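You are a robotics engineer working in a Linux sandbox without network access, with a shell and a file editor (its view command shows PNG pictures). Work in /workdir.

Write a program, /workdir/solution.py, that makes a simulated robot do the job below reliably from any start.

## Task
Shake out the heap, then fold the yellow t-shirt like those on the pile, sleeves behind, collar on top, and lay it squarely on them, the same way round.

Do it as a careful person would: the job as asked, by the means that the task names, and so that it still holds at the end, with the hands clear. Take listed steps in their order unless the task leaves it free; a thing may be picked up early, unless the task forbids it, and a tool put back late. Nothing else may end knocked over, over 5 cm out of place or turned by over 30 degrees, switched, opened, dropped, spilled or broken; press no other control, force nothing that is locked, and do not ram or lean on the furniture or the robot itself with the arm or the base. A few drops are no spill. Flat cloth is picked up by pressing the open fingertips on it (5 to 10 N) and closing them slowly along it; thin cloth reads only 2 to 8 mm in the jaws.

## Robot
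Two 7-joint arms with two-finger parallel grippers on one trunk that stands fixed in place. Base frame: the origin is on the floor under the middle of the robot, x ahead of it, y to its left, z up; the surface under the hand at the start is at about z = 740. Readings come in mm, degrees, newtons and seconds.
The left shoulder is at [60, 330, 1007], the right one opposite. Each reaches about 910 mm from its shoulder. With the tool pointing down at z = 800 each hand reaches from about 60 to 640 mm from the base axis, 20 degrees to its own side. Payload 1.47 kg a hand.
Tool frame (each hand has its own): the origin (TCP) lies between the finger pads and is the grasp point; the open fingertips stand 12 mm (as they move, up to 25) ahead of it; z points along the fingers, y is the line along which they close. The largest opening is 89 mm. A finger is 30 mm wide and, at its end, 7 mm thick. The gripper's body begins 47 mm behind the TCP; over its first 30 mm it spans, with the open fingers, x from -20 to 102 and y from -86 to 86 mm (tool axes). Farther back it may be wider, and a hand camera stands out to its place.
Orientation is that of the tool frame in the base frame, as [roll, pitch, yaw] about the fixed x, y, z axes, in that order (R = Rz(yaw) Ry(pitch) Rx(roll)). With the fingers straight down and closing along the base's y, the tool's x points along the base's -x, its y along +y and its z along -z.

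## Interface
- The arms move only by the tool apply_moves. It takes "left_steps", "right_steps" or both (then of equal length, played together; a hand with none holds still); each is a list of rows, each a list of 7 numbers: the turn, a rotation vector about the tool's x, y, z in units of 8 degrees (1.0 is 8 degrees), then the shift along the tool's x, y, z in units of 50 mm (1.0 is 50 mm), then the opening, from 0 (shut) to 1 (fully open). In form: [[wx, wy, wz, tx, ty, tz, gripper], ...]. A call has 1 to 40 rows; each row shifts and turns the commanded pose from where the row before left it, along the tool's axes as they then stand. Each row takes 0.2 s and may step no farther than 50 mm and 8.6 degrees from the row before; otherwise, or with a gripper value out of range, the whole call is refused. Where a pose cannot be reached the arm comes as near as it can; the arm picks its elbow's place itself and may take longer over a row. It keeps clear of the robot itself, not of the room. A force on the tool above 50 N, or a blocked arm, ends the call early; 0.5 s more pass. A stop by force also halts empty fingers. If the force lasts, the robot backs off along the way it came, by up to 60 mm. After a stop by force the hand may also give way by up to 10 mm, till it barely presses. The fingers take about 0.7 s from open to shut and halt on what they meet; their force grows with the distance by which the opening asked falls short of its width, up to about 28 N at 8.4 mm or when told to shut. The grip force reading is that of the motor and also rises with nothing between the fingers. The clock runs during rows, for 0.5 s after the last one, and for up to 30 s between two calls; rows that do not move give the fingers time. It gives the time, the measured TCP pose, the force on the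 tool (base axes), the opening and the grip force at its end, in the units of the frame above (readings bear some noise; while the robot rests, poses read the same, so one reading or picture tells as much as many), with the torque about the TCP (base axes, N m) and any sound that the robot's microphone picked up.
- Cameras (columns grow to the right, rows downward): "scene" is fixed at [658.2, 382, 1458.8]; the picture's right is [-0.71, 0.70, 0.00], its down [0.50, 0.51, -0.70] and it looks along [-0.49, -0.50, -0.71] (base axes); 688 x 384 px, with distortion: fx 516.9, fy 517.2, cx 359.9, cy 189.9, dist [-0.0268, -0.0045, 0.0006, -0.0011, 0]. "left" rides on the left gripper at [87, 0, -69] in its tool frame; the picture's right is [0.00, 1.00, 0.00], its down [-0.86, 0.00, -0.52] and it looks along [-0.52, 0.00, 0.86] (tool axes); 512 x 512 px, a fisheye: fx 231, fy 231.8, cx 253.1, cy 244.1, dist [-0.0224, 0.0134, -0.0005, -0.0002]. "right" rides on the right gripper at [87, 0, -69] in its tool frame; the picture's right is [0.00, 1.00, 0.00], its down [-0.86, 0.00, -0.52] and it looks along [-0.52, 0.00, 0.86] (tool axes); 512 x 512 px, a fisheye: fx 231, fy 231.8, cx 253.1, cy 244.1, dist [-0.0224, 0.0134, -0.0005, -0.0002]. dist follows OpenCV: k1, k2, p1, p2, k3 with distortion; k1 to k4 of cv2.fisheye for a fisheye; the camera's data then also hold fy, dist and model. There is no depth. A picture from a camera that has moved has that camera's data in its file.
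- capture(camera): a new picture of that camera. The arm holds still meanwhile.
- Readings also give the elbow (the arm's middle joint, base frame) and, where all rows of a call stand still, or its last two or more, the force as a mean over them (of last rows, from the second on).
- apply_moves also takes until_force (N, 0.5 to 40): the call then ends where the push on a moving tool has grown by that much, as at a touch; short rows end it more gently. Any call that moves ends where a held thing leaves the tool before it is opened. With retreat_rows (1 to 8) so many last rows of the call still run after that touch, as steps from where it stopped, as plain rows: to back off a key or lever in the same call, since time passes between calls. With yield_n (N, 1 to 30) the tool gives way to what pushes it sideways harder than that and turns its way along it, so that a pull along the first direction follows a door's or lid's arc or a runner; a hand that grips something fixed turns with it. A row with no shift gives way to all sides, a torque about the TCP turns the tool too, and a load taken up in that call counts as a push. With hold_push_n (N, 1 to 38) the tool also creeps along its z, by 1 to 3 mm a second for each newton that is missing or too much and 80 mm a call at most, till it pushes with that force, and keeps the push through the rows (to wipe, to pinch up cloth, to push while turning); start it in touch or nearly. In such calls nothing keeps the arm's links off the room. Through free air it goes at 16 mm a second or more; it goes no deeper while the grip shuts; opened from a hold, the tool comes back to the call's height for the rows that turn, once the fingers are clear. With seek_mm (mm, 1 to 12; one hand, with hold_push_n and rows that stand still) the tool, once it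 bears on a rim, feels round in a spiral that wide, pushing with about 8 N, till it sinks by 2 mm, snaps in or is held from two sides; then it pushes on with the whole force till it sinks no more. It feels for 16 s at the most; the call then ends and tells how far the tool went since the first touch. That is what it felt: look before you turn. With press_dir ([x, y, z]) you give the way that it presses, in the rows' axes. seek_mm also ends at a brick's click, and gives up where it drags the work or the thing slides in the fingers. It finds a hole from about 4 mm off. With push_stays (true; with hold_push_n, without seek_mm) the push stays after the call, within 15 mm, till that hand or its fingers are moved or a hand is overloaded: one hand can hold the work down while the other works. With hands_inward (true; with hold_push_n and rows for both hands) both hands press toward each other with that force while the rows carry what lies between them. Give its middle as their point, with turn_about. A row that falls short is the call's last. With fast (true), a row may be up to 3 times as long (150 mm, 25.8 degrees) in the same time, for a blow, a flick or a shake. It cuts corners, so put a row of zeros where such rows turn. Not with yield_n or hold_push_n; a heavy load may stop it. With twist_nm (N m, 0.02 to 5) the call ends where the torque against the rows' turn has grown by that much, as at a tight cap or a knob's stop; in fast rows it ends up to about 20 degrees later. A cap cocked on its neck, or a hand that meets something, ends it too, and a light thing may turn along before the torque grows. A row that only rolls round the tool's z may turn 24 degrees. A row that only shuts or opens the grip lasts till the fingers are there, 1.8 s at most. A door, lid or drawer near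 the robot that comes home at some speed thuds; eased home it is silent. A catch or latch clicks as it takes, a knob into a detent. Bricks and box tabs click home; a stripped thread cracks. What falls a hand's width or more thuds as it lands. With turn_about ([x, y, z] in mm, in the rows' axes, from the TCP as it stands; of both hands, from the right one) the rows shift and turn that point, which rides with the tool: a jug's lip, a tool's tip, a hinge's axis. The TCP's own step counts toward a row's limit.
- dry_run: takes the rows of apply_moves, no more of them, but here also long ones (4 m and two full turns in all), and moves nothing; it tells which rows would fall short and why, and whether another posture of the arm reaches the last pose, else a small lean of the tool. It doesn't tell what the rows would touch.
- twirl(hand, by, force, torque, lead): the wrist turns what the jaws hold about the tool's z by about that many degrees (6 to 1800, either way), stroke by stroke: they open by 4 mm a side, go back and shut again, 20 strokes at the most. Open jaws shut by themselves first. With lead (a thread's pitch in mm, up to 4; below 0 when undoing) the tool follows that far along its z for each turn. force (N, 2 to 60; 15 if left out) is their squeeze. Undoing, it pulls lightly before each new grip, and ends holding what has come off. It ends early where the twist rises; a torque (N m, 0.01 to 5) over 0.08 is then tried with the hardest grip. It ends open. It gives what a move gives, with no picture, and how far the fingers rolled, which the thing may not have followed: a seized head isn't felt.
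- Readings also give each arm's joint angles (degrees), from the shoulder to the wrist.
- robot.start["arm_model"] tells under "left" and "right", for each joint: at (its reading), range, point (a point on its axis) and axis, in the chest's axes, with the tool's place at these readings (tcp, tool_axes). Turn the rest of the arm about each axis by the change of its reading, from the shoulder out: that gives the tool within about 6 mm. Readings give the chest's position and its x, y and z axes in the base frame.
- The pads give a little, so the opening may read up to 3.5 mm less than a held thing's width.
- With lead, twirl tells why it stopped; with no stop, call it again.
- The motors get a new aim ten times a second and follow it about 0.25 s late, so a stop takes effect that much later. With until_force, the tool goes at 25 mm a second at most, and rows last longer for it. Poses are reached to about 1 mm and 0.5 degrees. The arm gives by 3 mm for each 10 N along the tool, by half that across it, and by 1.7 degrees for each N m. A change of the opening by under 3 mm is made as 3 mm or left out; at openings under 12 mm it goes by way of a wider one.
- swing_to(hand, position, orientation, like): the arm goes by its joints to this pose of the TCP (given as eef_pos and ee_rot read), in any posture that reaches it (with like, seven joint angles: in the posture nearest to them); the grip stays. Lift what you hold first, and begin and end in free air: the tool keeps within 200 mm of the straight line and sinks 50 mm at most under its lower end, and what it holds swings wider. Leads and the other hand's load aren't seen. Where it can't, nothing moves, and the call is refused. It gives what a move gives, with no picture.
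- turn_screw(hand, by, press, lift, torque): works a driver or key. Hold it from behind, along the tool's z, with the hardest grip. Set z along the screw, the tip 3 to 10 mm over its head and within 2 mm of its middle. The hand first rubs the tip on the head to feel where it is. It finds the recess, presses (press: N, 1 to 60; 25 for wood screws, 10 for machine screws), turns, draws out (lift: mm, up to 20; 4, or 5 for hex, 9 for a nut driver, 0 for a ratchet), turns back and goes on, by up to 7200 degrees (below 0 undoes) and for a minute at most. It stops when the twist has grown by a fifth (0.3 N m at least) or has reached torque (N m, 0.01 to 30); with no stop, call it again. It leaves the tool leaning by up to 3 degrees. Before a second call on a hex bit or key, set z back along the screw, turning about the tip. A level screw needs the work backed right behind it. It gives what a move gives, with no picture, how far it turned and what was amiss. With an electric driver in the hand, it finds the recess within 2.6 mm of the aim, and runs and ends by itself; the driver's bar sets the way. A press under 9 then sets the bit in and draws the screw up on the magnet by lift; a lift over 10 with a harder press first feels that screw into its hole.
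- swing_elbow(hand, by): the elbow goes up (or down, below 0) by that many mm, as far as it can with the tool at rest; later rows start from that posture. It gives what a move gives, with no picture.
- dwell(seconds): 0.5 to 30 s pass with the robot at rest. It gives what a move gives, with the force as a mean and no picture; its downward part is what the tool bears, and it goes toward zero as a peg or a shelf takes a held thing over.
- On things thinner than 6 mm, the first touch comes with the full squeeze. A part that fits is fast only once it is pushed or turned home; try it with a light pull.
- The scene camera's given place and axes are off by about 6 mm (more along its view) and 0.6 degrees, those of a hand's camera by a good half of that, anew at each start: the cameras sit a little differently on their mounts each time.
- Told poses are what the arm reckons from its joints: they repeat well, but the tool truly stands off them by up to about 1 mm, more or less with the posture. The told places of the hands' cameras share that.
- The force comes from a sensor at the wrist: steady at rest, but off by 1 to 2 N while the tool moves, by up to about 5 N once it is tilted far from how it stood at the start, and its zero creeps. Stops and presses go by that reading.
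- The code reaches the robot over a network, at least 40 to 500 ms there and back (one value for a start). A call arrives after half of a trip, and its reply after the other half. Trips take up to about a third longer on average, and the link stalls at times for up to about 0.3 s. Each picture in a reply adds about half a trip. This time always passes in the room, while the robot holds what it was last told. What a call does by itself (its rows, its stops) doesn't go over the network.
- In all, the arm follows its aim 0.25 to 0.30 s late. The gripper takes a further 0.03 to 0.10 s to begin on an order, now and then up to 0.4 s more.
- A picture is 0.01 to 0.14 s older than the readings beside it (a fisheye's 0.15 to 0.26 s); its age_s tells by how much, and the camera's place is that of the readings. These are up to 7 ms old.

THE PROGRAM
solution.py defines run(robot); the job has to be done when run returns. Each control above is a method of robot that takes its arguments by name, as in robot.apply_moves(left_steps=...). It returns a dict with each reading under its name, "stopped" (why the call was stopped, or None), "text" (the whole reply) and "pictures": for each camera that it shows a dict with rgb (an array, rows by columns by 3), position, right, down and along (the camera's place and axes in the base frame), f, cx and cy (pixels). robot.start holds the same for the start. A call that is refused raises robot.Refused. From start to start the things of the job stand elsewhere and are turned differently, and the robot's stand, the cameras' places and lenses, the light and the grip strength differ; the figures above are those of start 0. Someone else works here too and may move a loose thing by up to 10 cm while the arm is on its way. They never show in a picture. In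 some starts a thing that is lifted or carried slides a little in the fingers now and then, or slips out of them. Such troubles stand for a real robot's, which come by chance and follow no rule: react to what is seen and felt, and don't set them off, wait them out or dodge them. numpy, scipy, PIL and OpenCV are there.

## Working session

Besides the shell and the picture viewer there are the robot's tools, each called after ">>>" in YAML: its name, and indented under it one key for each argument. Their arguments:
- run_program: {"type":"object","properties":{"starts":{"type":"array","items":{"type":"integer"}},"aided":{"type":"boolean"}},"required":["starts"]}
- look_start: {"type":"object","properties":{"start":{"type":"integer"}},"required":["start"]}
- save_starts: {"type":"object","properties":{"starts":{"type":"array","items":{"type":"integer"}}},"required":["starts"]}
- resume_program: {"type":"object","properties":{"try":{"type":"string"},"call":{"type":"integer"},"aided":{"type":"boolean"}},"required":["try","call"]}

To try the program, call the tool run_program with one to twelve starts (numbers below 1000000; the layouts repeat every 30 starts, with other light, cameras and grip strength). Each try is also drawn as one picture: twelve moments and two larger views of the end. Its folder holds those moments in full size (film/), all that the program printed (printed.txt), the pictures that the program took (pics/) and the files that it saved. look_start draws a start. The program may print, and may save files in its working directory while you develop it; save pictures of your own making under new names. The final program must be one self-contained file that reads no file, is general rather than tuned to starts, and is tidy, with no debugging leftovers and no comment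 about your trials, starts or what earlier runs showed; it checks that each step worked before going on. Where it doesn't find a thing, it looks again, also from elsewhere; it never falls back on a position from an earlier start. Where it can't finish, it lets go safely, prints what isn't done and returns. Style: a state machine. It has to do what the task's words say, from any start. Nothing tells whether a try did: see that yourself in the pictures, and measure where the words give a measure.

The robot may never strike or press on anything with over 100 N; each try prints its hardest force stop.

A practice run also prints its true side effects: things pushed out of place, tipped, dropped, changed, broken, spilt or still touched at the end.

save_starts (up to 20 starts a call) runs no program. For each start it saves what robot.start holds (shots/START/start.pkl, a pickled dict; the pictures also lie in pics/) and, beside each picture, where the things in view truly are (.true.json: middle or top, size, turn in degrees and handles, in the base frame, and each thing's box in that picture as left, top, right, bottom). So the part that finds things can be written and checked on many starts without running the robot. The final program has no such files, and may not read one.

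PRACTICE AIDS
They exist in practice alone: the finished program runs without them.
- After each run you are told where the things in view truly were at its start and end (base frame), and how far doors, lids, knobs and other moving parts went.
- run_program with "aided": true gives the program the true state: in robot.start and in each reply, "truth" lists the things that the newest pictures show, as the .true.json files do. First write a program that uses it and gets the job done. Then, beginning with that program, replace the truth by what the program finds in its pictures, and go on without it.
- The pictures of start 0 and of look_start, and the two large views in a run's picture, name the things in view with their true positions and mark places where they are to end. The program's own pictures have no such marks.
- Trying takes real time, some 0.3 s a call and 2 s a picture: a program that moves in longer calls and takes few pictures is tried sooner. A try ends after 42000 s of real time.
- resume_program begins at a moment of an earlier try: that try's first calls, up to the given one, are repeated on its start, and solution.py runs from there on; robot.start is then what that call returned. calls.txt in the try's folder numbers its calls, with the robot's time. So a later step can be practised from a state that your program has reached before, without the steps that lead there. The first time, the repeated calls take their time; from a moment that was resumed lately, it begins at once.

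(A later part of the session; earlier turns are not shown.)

```bash
cd /workdir; python3 - <<'E'
import importlib.metadata as m
print(sorted((d.metadata['Name'],d.version) for d in m.distributions()))
E
python3 - <<'E'
import pickle, json, numpy as np, cv2
for g in range(2):
    rows=[]
    for r in range(3):
        row=[]
        for c in range(5):
            s=g*15+r*5+c
            d=pickle.load(open(f'shots/{s}/start.pkl','rb'))
            im=d['pictures']['right']['rgb'][20:380,40:440,::-1].copy()
            cv2.putText(im,str(s),(5,20),0,0.7,(0,255,255),2)
            row.append(im)
        rows.append(np.hstack(row))
    cv2.imwrite(f'tmp/right_{g}.png',np.vstack(rows))
for s in range(30):
    for t in json.load(open(f'shots/{s}/pics/000_right.true.json'))['things']:
        if t['name'].startswith('yellow'): print(s,t['own_corners'],t['neck'])
E
```

```text
[('PyOpenGL', '3.1.10'), ('absl-py', '2.2.2'), ('etils', '1.12.0'), ('fsspec', '2024.12.0'), ('glfw', '2.10.0'), ('importlib_resources', '6.4.4'), ('mujoco', '3.10.0'), ('numpy', '2.3.5'), ('opencv-python-headless', '4.12.0.88'), ('pillow', '12.3.0'), ('scipy', '1.16.1'), ('typing_extensions', '4.15.0'), ('zipp', '3.21.0')]
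0 [[469.0, 63.0, 741.0], [397.0, 54.0, 741.0], [341.0, 156.0, 741.0], [445.0, -19.0, 741.0]] [306.0, 80.0, 745.0]
1 [[317.0, 72.0, 741.0], [389.0, 80.0, 741.0], [445.0, -22.0, 741.0], [341.0, 153.0, 741.0]] [480.0, 54.0, 745.0]
2 [[469.0, 62.0, 741.0], [397.0, 54.0, 741.0], [341.0, 156.0, 741.0], [445.0, -19.0, 741.0]] [306.0, 80.0, 745.0]
3 [[317.0, 72.0, 741.0], [389.0, 80.0, 741.0], [445.0, -22.0, 741.0], [341.0, 153.0, 741.0]] [480.0, 54.0, 745.0]
4 [[469.0, 62.0, 741.0], [397.0, 54.0, 741.0], [341.0, 156.0, 741.0], [445.0, -19.0, 741.0]] [306.0, 80.0, 745.0]
5 [[317.0, 72.0, 741.0], [389.0, 80.0, 741.0], [445.0, -22.0, 741.0], [341.0, 153.0, 741.0]] [480.0, 54.0, 745.0]
6 [[317.0, 72.0, 741.0], [389.0, 80.0, 741.0], [445.0, -22.0, 741.0], [341.0, 153.0, 741.0]] [480.0, 54.0, 745.0]
7 [[317.0, 72.0, 741.0], [389.0, 80.0, 741.0], [445.0, -22.0, 741.0], [341.0, 153.0, 741.0]] [480.0, 54.0, 745.0]
8 [[317.0, 72.0, 741.0], [389.0, 80.0, 741.0], [445.0, -22.0, 741.0], [341.0, 153.0, 741.0]] [480.0, 54.0, 745.0]
9 [[469.0, 63.0, 741.0], [397.0, 54.0, 741.0], [341.0, 156.0, 741.0], [445.0, -19.0, 741.0]] [306.0, 80.0, 745.0]
10 [[469.0, 63.0, 741.0], [397.0, 54.0, 741.0], [341.0, 156.0, 741.0], [445.0, -19.0, 741.0]] [306.0, 80.0, 745.0]
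11 [[317.0, 72.0, 741.0], [389.0, 80.0, 741.0], [445.0, -22.0, 741.0], [341.0, 153.0, 741.0]] [480.0, 54.0, 745.0]
12 [[317.0, 72.0, 741.0], [389.0, 80.0, 741.0], [445.0, -22.0, 741.0], [341.0, 153.0, 741.0]] [480.0, 54.0, 745.0]
13 [[469.0, 63.0, 741.0], [397.0, 54.0, 741.0], [341.0, 156.0, 741.0], [445.0, -19.0, 741.0]] [306.0, 80.0, 745.0]
14 [[469.0, 63.0, 741.0], [397.0, 54.0, 741.0], [341.0, 156.0, 741.0], [445.0, -19.0, 741.0]] [306.0, 80.0, 745.0]
15 [[469.0, 63.0, 741.0], [397.0, 54.0, 741.0], [341.0, 156.0, 741.0], [445.0, -19.0, 741.0]] [306.0, 80.0, 745.0]
16 [[469.0, 63.0, 741.0], [397.0, 54.0, 741.0], [341.0, 156.0, 741.0], [445.0, -19.0, 741.0]] [306.0, 80.0, 745.0]
17 [[469.0, 62.0, 741.0], [397.0, 54.0, 741.0], [341.0, 156.0, 741.0], [445.0, -19.0, 741.0]] [306.0, 80.0, 745.0]
18 [[317.0, 72.0, 741.0], [389.0, 80.0, 741.0], [445.0, -22.0, 741.0], [341.0, 153.0, 741.0]] [480.0, 54.0, 745.0]
19 [[317.0, 72.0, 741.0], [389.0, 80.0, 741.0], [445.0, -22.0, 741.0], [341.0, 153.0, 741.0]] [480.0, 54.0, 745.0]
20 [[317.0, 72.0, 741.0], [389.0, 80.0, 741.0], [445.0, -22.0, 741.0], [341.0, 153.0, 741.0]] [480.0, 54.0, 745.0]
21 [[469.0, 62.0, 741.0], [397.0, 54.0, 741.0], [341.0, 156.0, 741.0], [445.0, -19.0, 741.0]] [306.0, 80.0, 745.0]
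22 [[317.0, 72.0, 741.0], [389.0, 80.0, 741.0], [445.0, -22.0, 741.0], [341.0, 153.0, 741.0]] [480.0, 54.0, 745.0]
23 [[317.0, 72.0, 741.0], [389.0, 80.0, 741.0], [445.0, -22.0, 741.0], [341.0, 153.0, 741.0]] [480.0, 54.0, 745.0]
24 [[317.0, 72.0, 741.0], [389.0, 80.0, 741.0], [445.0, -22.0, 741.0], [341.0, 153.0, 741.0]] [480.0, 54.0, 745.0]
25 [[317.0, 72.0, 741.0], [389.0, 80.0, 741.0], [445.0, -22.0, 741.0], [341.0, 153.0, 741.0]] [480.0, 54.0, 745.0]
26 [[469.0, 63.0, 741.0], [397.0, 54.0, 741.0], [341.0, 156.0, 741.0], [445.0, -19.0, 741.0]] [306.0, 80.0, 745.0]
27 [[317.0, 72.0, 741.0], [389.0, 80.0, 741.0], [445.0, -22.0, 741.0], [341.0, 153.0, 741.0]] [480.0, 54.0, 745.0]
28 [[469.0, 62.0, 741.0], [397.0, 54.0, 741.0], [341.0, 156.0, 741.0], [445.0, -19.0, 741.0]] [306.0, 80.0, 745.0]
29 [[469.0, 63.0, 741.0], [397.0, 54.0, 741.0], [341.0, 156.0, 741.0], [445.0, -19.0, 741.0]] [306.0, 80.0, 745.0]
```

View /workdir/tmp/right_0.png

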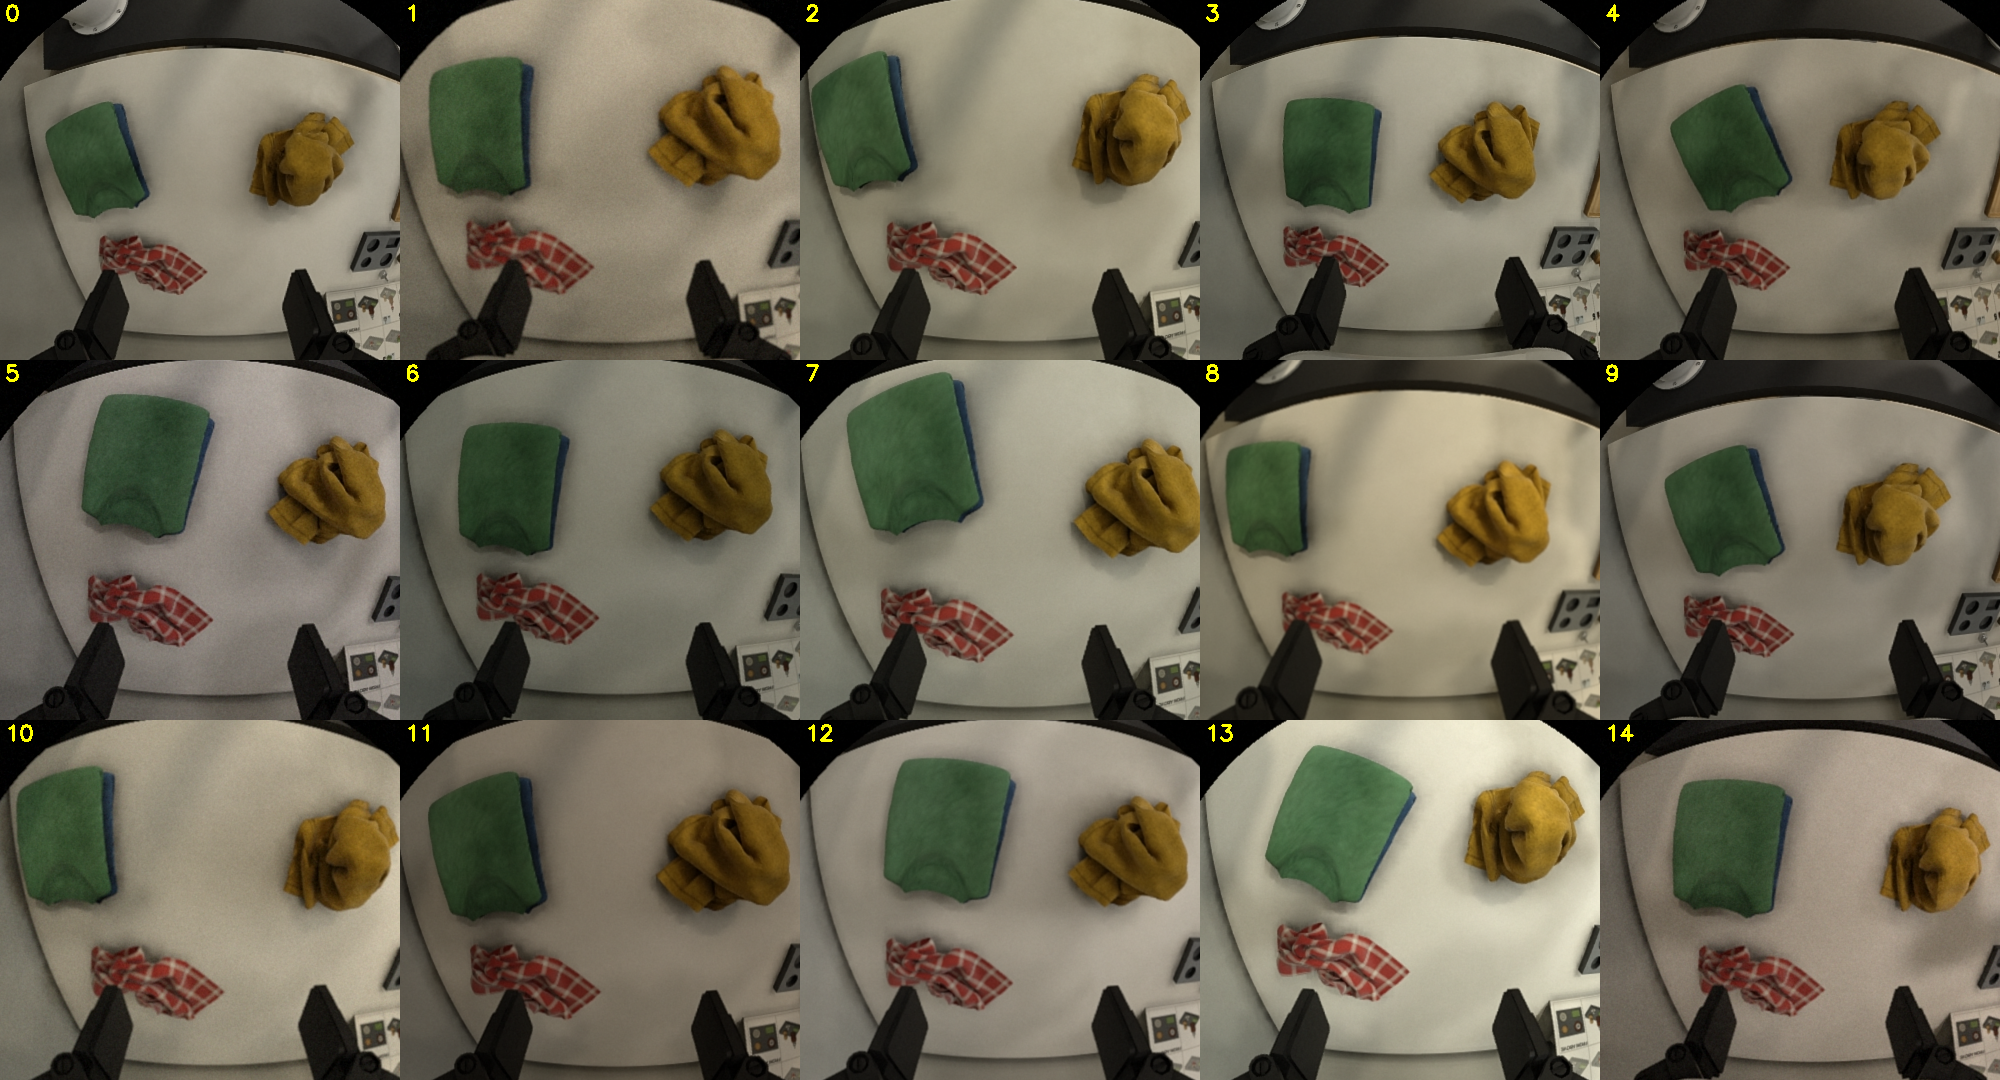

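```bash
cd /workdir; cat > tools/geo.py <<'E'
import numpy as np, cv2
from scipy.spatial.transform import Rotation as Rot

def project(pic, P):
    P=np.asarray(P,float)
    d=P-np.asarray(pic['position'])
    x=d@np.asarray(pic['right']); y=d@np.asarray(pic['down']); z=d@np.asarray(pic['along'])
    k=pic['dist']
    if pic['model']=='fisheye':
        r=np.hypot(x,y)+1e-9; th=np.arctan2(r,z); t2=th*th
        td=th*(1+t2*(k[0]+t2*(k[1]+t2*(k[2]+t2*k[3]))))
        u=td*x/r; v=td*y/r; ok=th<1.08
    else:
        zz=np.maximum(z,1e-3); a=x/zz; b=y/zz; r2=a*a+b*b
        g=1+r2*(k[0]+r2*(k[1]+r2*k[4]))
        u=a*g+2*k[2]*a*b+k[3]*(r2+2*a*a); v=b*g+k[2]*(r2+2*b*b)+2*k[3]*a*b
        ok=(z>1)&(r2<1.5)
    u=u*pic['f']+pic['cx']; v=v*pic['fy']+pic['cy']
    return u,v,ok

def ortho(pic,z=740,x0=100,x1=900,y0=-600,y1=700,res=1.5):
    # picture up = +x, picture left = +y
    xs=np.arange(x1,x0,-res); ys=np.arange(y1,y0,-res)
    X,Y=np.meshgrid(xs,ys,indexing='ij')
    u,v,ok=project(pic,np.stack([X,Y,np.full_like(X,z)],-1))
    im=cv2.remap(pic['rgb'],u.astype('f4'),v.astype('f4'),cv2.INTER_CUBIC)
    im[~ok]=0
    return im
def grid(im,x1=900,y1=700,res=1.5,step=100):
    im=im.copy()
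    h,w=im.shape[:2]
    for x in range(-1000,1500,step):
        r=int((x1-x)/res)
        if 0<=r<h:
            im[r,::4]=(0,255,255); cv2.putText(im,str(x),(2,r-2),0,0.4,(0,255,255),1)
    for y in range(-1000,1500,step):
        c=int((y1-y)/res)
        if 0<=c<w:
            im[::4,c]=(0,255,255); cv2.putText(im,str(y),(c+2,12),0,0.4,(0,255,255),1)
    return im
E
python3 - <<'E'
import sys; sys.path.insert(0,'tools')
from geo import *
import pickle
d=pickle.load(open('shots/3/start.pkl','rb'))
a=[grid(ortho(d['pictures'][c])) for c in ['left','right']]
cv2.imwrite('tmp/o.png',np.vstack(a)[:,:,::-1])
rows=[]
for r in range(4):
    rows.append(np.hstack([pickle.load(open(f'shots/{s}/start.pkl','rb'))['pictures']['scene']['rgb'] for s in [[2,4,5],[6,10,17],[19,23,26],[8,9,25]][r]]))
cv2.imwrite('tmp/s.png',np.vstack(rows)[:,:,::-1])
E
```

```text
(no output)
```

View /workdir/tmp/o.png

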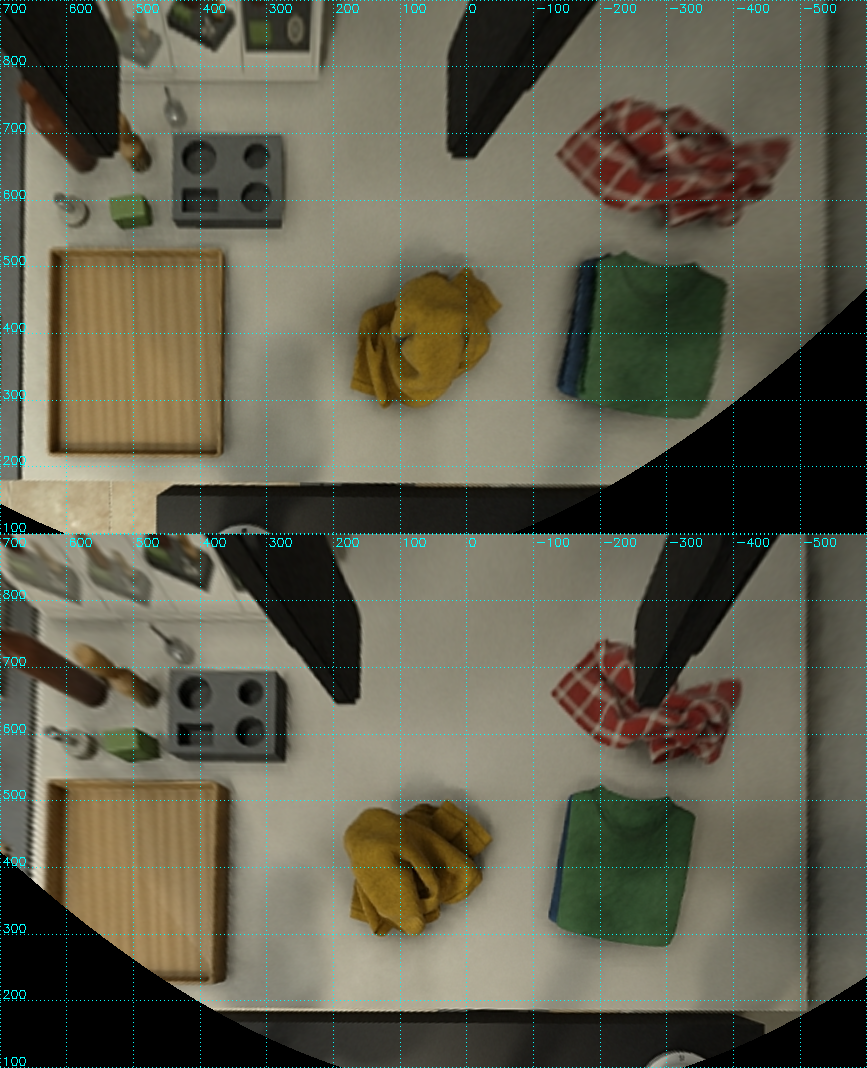

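View /workdir/tmp/s.png

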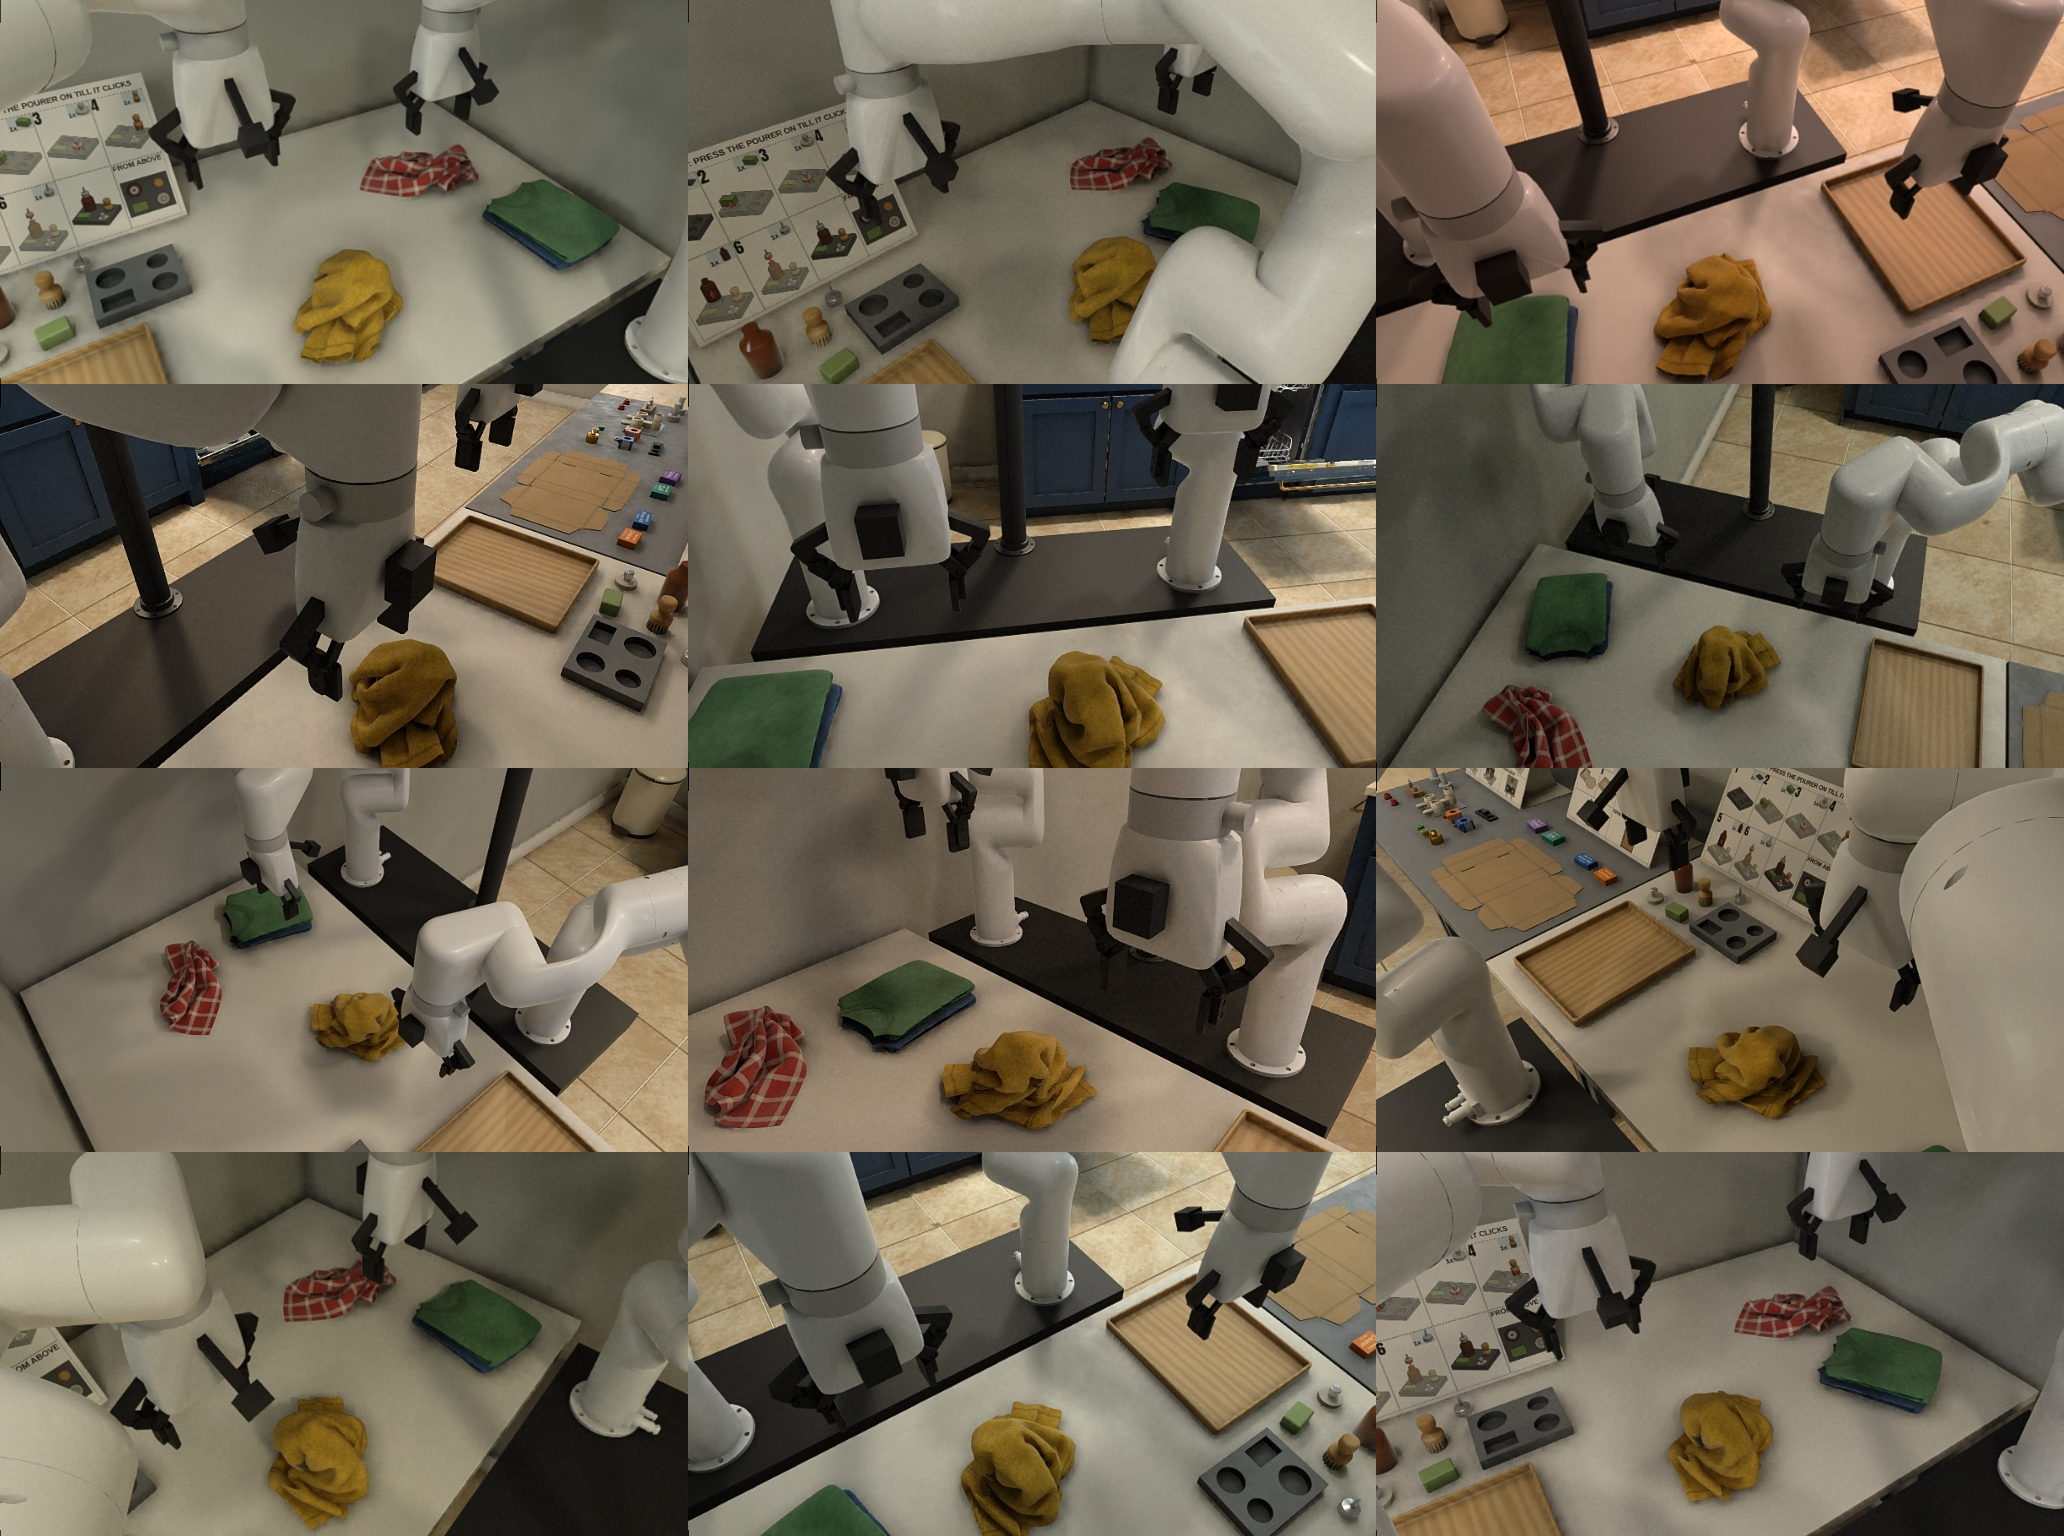

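```bash
cd /workdir; cat > tools/bot.py <<'E'
import numpy as np, cv2, pickle, time, os
from scipy.spatial.transform import Rotation as Rot
H=('left','right')
def down(yaw=0.,pitch=0.,roll=0.):
    """fingers down, camera toward the robot at yaw 0; pitch>0: fingers lean forward(+x); roll>0: lean to +y"""
    return (Rot.from_euler('z',yaw,degrees=True)*Rot.from_euler('x',roll,degrees=True)*Rot.from_euler('y',-pitch,degrees=True)).as_matrix()@np.diag([-1.,1,-1])
def frame(z,x):
    z=np.asarray(z,float); z=z/np.linalg.norm(z); x=np.asarray(x,float); x=x-z*(x@z); x/=np.linalg.norm(x)
    return np.stack([x,np.cross(z,x),z],1)
class Bot:
    def __init__(s,robot):
        s.r=robot; s.last=robot.start; s.n=0
        s.g={h:(1.0 if s.last[h+'_finger_gap']>80 else (0. if s.last[h+'_grip_force']>5 else s.last[h+'_finger_gap']/89)) for h in H}
    def p(s,h): return np.array(s.last[h+'_eef_pos'],float)
    def R(s,h): return Rot.from_euler('xyz',s.last[h+'_ee_rot'],degrees=True).as_matrix()
    def rows(s,h,poses):
        p,R=s.p(h),s.R(h); out=[]
        for q,Q,g in poses:
            w=Rot.from_matrix(R.T@Q).as_rotvec(degrees=True)/8; t=R.T@(q-p)/50
            out.append([*map(float,w),*map(float,t),float(g)]); p,R=q,Q
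        return out
    def plan(s,legs,step=45,turn=8):
        """legs: list of dict(left=(p,R,g),right=..., n=rows, v=mm per row)"""
        hands=[h for h in H if any(h in l for l in legs)]
        cur={h:(s.p(h),s.R(h),s.g[h]) for h in hands}; out={h:[] for h in hands}
        for l in legs:
            tg={}; n=l.get('n',1)
            for h in hands:
                t=list(l.get(h,()))+[None]*3
                tg[h]=tuple(cur[h][i] if t[i] is None else (np.asarray(t[i],float) if i<2 else t[i]) for i in range(3))
                d=np.linalg.norm(tg[h][0]-cur[h][0]); a=np.degrees(Rot.from_matrix(cur[h][1].T@tg[h][1]).magnitude())
                n=max(n,int(np.ceil(d/l.get('v',step)-1e-6)),int(np.ceil(a/l.get('w',turn)-1e-6)))
            for h in hands:
                rv=Rot.from_matrix(cur[h][1].T@tg[h][1]).as_rotvec()
                for i in range(1,n+1):
                    f=i/n
                    out[h].append((cur[h][0]+f*(tg[h][0]-cur[h][0]),cur[h][1]@Rot.from_rotvec(rv*f).as_matrix(),cur[h][2]+(f*(tg[h][2]-cur[h][2]) if l.get('slow') else tg[h][2]-cur[h][2])))
                cur[h]=tg[h]
        return out
    def go(s,*legs,**kw):
        pl=s.plan(legs); n=len(next(iter(pl.values())))
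        for i in range(0,n,40):
            t=time.time()
            a={h+'_steps':s.rows(h,pl[h][i:i+40]) for h in pl}
            s.last=s.r.apply_moves(**a,**kw)
            for h in pl: s.g[h]=pl[h][i:i+40][-1][2]
            s.say('go%d %.1fs'%(len(pl[h][i:i+40]),time.time()-t))
            if s.last['stopped']: break
        return s.last
    def say(s,tag):
        l=s.last; s.n+=1
        print(s.n,tag,'t=%.1f'%l['clock'],' | '.join('%s %s %s F%s gap%.1f gf%.0f'%(h[0],np.round(l[h+'_eef_pos']).astype(int).tolist(),np.round(l[h+'_ee_rot']).astype(int).tolist(),l[h+'_wrist_force'],l[h+'_finger_gap'],l[h+'_grip_force']) for h in H),l['stopped'] or '',flush=True)
        s.truth(l)
    def truth(s,l):
        for t in l.get('truth',[]) or []:
            if isinstance(t,dict) and t.get('name','').startswith('yellow'): print('     T',{k:v for k,v in t.items() if k not in('name','box')})
    def cap(s,c):
        t=time.time(); r=s.r.capture(camera=c); s.n+=1
        print(s.n,'cap',c,'%.1fs'%(time.time()-t)); s.truth(r)
        return r['pictures'][c]
    def dry(s,*legs):
        pl=s.plan(legs,step=1e9,turn=1e9)
        s.n+=1
        return s.r.dry_run(**{h+'_steps':s.rows(h,pl[h]) for h in pl})
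E
cat > solution.py <<'E'
import sys, os
sys.path.insert(0,'/workdir/tools')
print(os.getcwd(), os.path.exists('/workdir/tools/bot.py'))
from bot import *
def run(robot):
    b=Bot(robot)
    for tgt in [(650,130,760),(700,130,760),(750,130,760),(700,-50,760),(600,-150,760),(400,130,1300),(400,130,1400),(400,130,1500),(200,100,760)]:
        r=b.dry(dict(left=(tgt,down())))
        print(tgt,{k:v for k,v in r.items() if k not in('pictures',)})
    r=b.go(dict(left=((393,67,950),down()),right=((400,-300,1050),down())))
    print(r['text'], r.keys())
    b.cap('left')
    r=b.go(dict(left=((393,67,790),)))
    b.go(dict(left=(None,None,0),n=6))
    b.go(dict(left=((393,67,1280),)))
    b.cap('scene')
    b.go(dict(right=((400,-300,1000),down(90,50))))
    b.cap('right')
E
```

```text
(no output)
```

>>> run_program:
  starts: [0]
  aided: true

```text
start 0: the program ran to its end; ended at 16 s after 17 calls; force stops 0; side effects: kid tee is still touched; picture: runs/004_start0/film.png
truly, at the start (base frame, mm): yellow t-shirt middle [390.0, 58.0, 772.0], its own corners (two of the hem, then the upper outer ends) [[469.0, 63.0, 741.0], [397.0, 54.0, 741.0], [341.0, 156.0, 741.0], [445.0, -19.0, 741.0]], the middle of its top edge [306.0, 80.0, 745.0], 21% lying open; folded green t-shirt middle [388.0, -350.0, 771.0], turned -78.0 degrees; folded blue t-shirt middle [398.0, -338.0, 750.0], turned -81.0 degrees; bamboo tray middle [373.0, 487.0, 751.0], turned -90.0 degrees; stone caddy middle [624.0, 357.0, 751.0], turned -90.0 degrees
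truly, at the end (base frame, mm): yellow t-shirt middle [394.0, 62.0, 1219.0], its own corners (two of the hem, then the upper outer ends) [[471.0, 100.0, 1158.0], [423.0, 76.0, 1200.0], [324.0, 125.0, 1176.0], [455.0, 45.0, 1052.0]], the middle of its top edge [302.0, 73.0, 1185.0], 13% lying open; folded green t-shirt middle [388.0, -350.0, 771.0], turned -78.0 degrees; folded blue t-shirt middle [398.0, -338.0, 750.0], turned -81.0 degrees; red towel middle [630.0, -296.0, 765.0], its own corners [[577.0, -316.0, 744.0], [630.0, -410.0, 743.0], [625.0, -278.0, 816.0], [676.0, -128.0, 741.0]], 20% lying open
0.0, 102.0, 742.0], [461.0, -41.0, 744.0], [492.0, 8.0, 743.0], [340.0, 174.0, 751.0]], 'top_z': 813.0, 'own_corners': [[469.0, 62.0, 741.0], [397.0, 54.0, 741.0], [340.0, 156.0, 741.0], [445.0, -19.0, 741.0]], 'lies_open': 0.2, 'neck': [305.0, 81.0, 745.0]}
13 go6 103.2s t=11.0 l [393, 68, 790] [-180, 0, -180] F[-0.1, -0.1, 0.8] gap11.7 gf27 | r [392, -239, 1065] [180, 0, -180] F[-0.1, 0.1, 0.2] gap88.8 gf0 
     T {'centre': [392.0, 56.0, 763.0], 'corners': [[289.0, 78.0, 742.0], [461.0, -42.0, 743.0], [494.0, 65.0, 753.0], [343.0, 166.0, 748.0]], 'top_z': 818.0, 'own_corners': [[476.0, 63.0, 742.0], [408.0, 73.0, 742.0], [348.0, 154.0, 741.0], [445.0, -19.0, 741.0]], 'lies_open': 0.19, 'neck': [302.0, 83.0, 745.0]}
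14 go11 79.6s t=13.9 l [394, 64, 1279] [180, 0, -180] F[0.1, 0.3, -0.7] gap11.7 gf27 | r [392, -239, 1065] [180, 0, -180] F[-0.1, 0.0, -0.1] gap88.8 gf0 
     T {'centre': [394.0, 61.0, 1219.0], 'corners': [[305.0, 43.0, 1216.0], [500.0, 54.0, 1124.0], [467.0, 122.0, 1189.0], [314.0, 131.0, 1183.0]], 'top_z': 1307.0, 'own_corners': [[469.0, 100.0, 1158.0], [422.0, 76.0, 1200.0], [324.0, 124.0, 1176.0], [453.0, 43.0, 1051.0]], 'lies_open': 0.13, 'neck': [302.0, 72.0, 1185.0]}
15 cap scene 9.1s
     T {'centre': [394.0, 62.0, 1219.0], 'corners': [[304.0, 43.0, 1216.0], [503.0, 51.0, 1125.0], [468.0, 122.0, 1190.0], [314.0, 131.0, 1184.0]], 'top_z': 1307.0, 'own_corners': [[470.0, 100.0, 1158.0], [423.0, 76.0, 1200.0], [324.0, 124.0, 1176.0], [455.0, 46.0, 1052.0]], 'lies_open': 0.13, 'neck': [302.0, 72.0, 1186.0]}
16 go13 32.7s t=15.5 l [394, 65, 1279] [180, 0, -180] F[-0.2, 0.1, -0.4] gap11.7 gf27 | r [392, -241, 1063] [179, 2, -177] F[0.1, 0.1, 0.4] gap88.8 gf0 stopped in row 2 (right hand): the arm was blocked (forearm on something outside); the commanded pose is now the measured one
     T {'centre': [394.0, 62.0, 1219.0], 'corners': [[304.0, 43.0, 1216.0], [502.0, 55.0, 1125.0], [469.0, 122.0, 1190.0], [314.0, 131.0, 1183.0]], 'top_z': 1307.0, 'own_corners': [[470.0, 100.0, 1158.0], [423.0, 76.0, 1200.0], [324.0, 125.0, 1176.0], [456.0, 45.0, 1052.0]], 'lies_open': 0.13, 'neck': [303.0, 72.0, 1185.0]}
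17 cap right 7.0s
     T {'centre': [394.0, 62.0, 1219.0], 'corners': [[304.0, 44.0, 1215.0], [499.0, 52.0, 1118.0], [469.0, 122.0, 1190.0], [314.0, 131.0, 1183.0]], 'top_z': 1307.0, 'own_corners': [[470.0, 100.0, 1158.0], [423.0, 76.0, 1200.0], [324.0, 125.0, 1176.0], [456.0, 45.0, 1052.0]], 'lies_open': 0.13, 'neck': [302.0, 73.0, 1185.0]}
```

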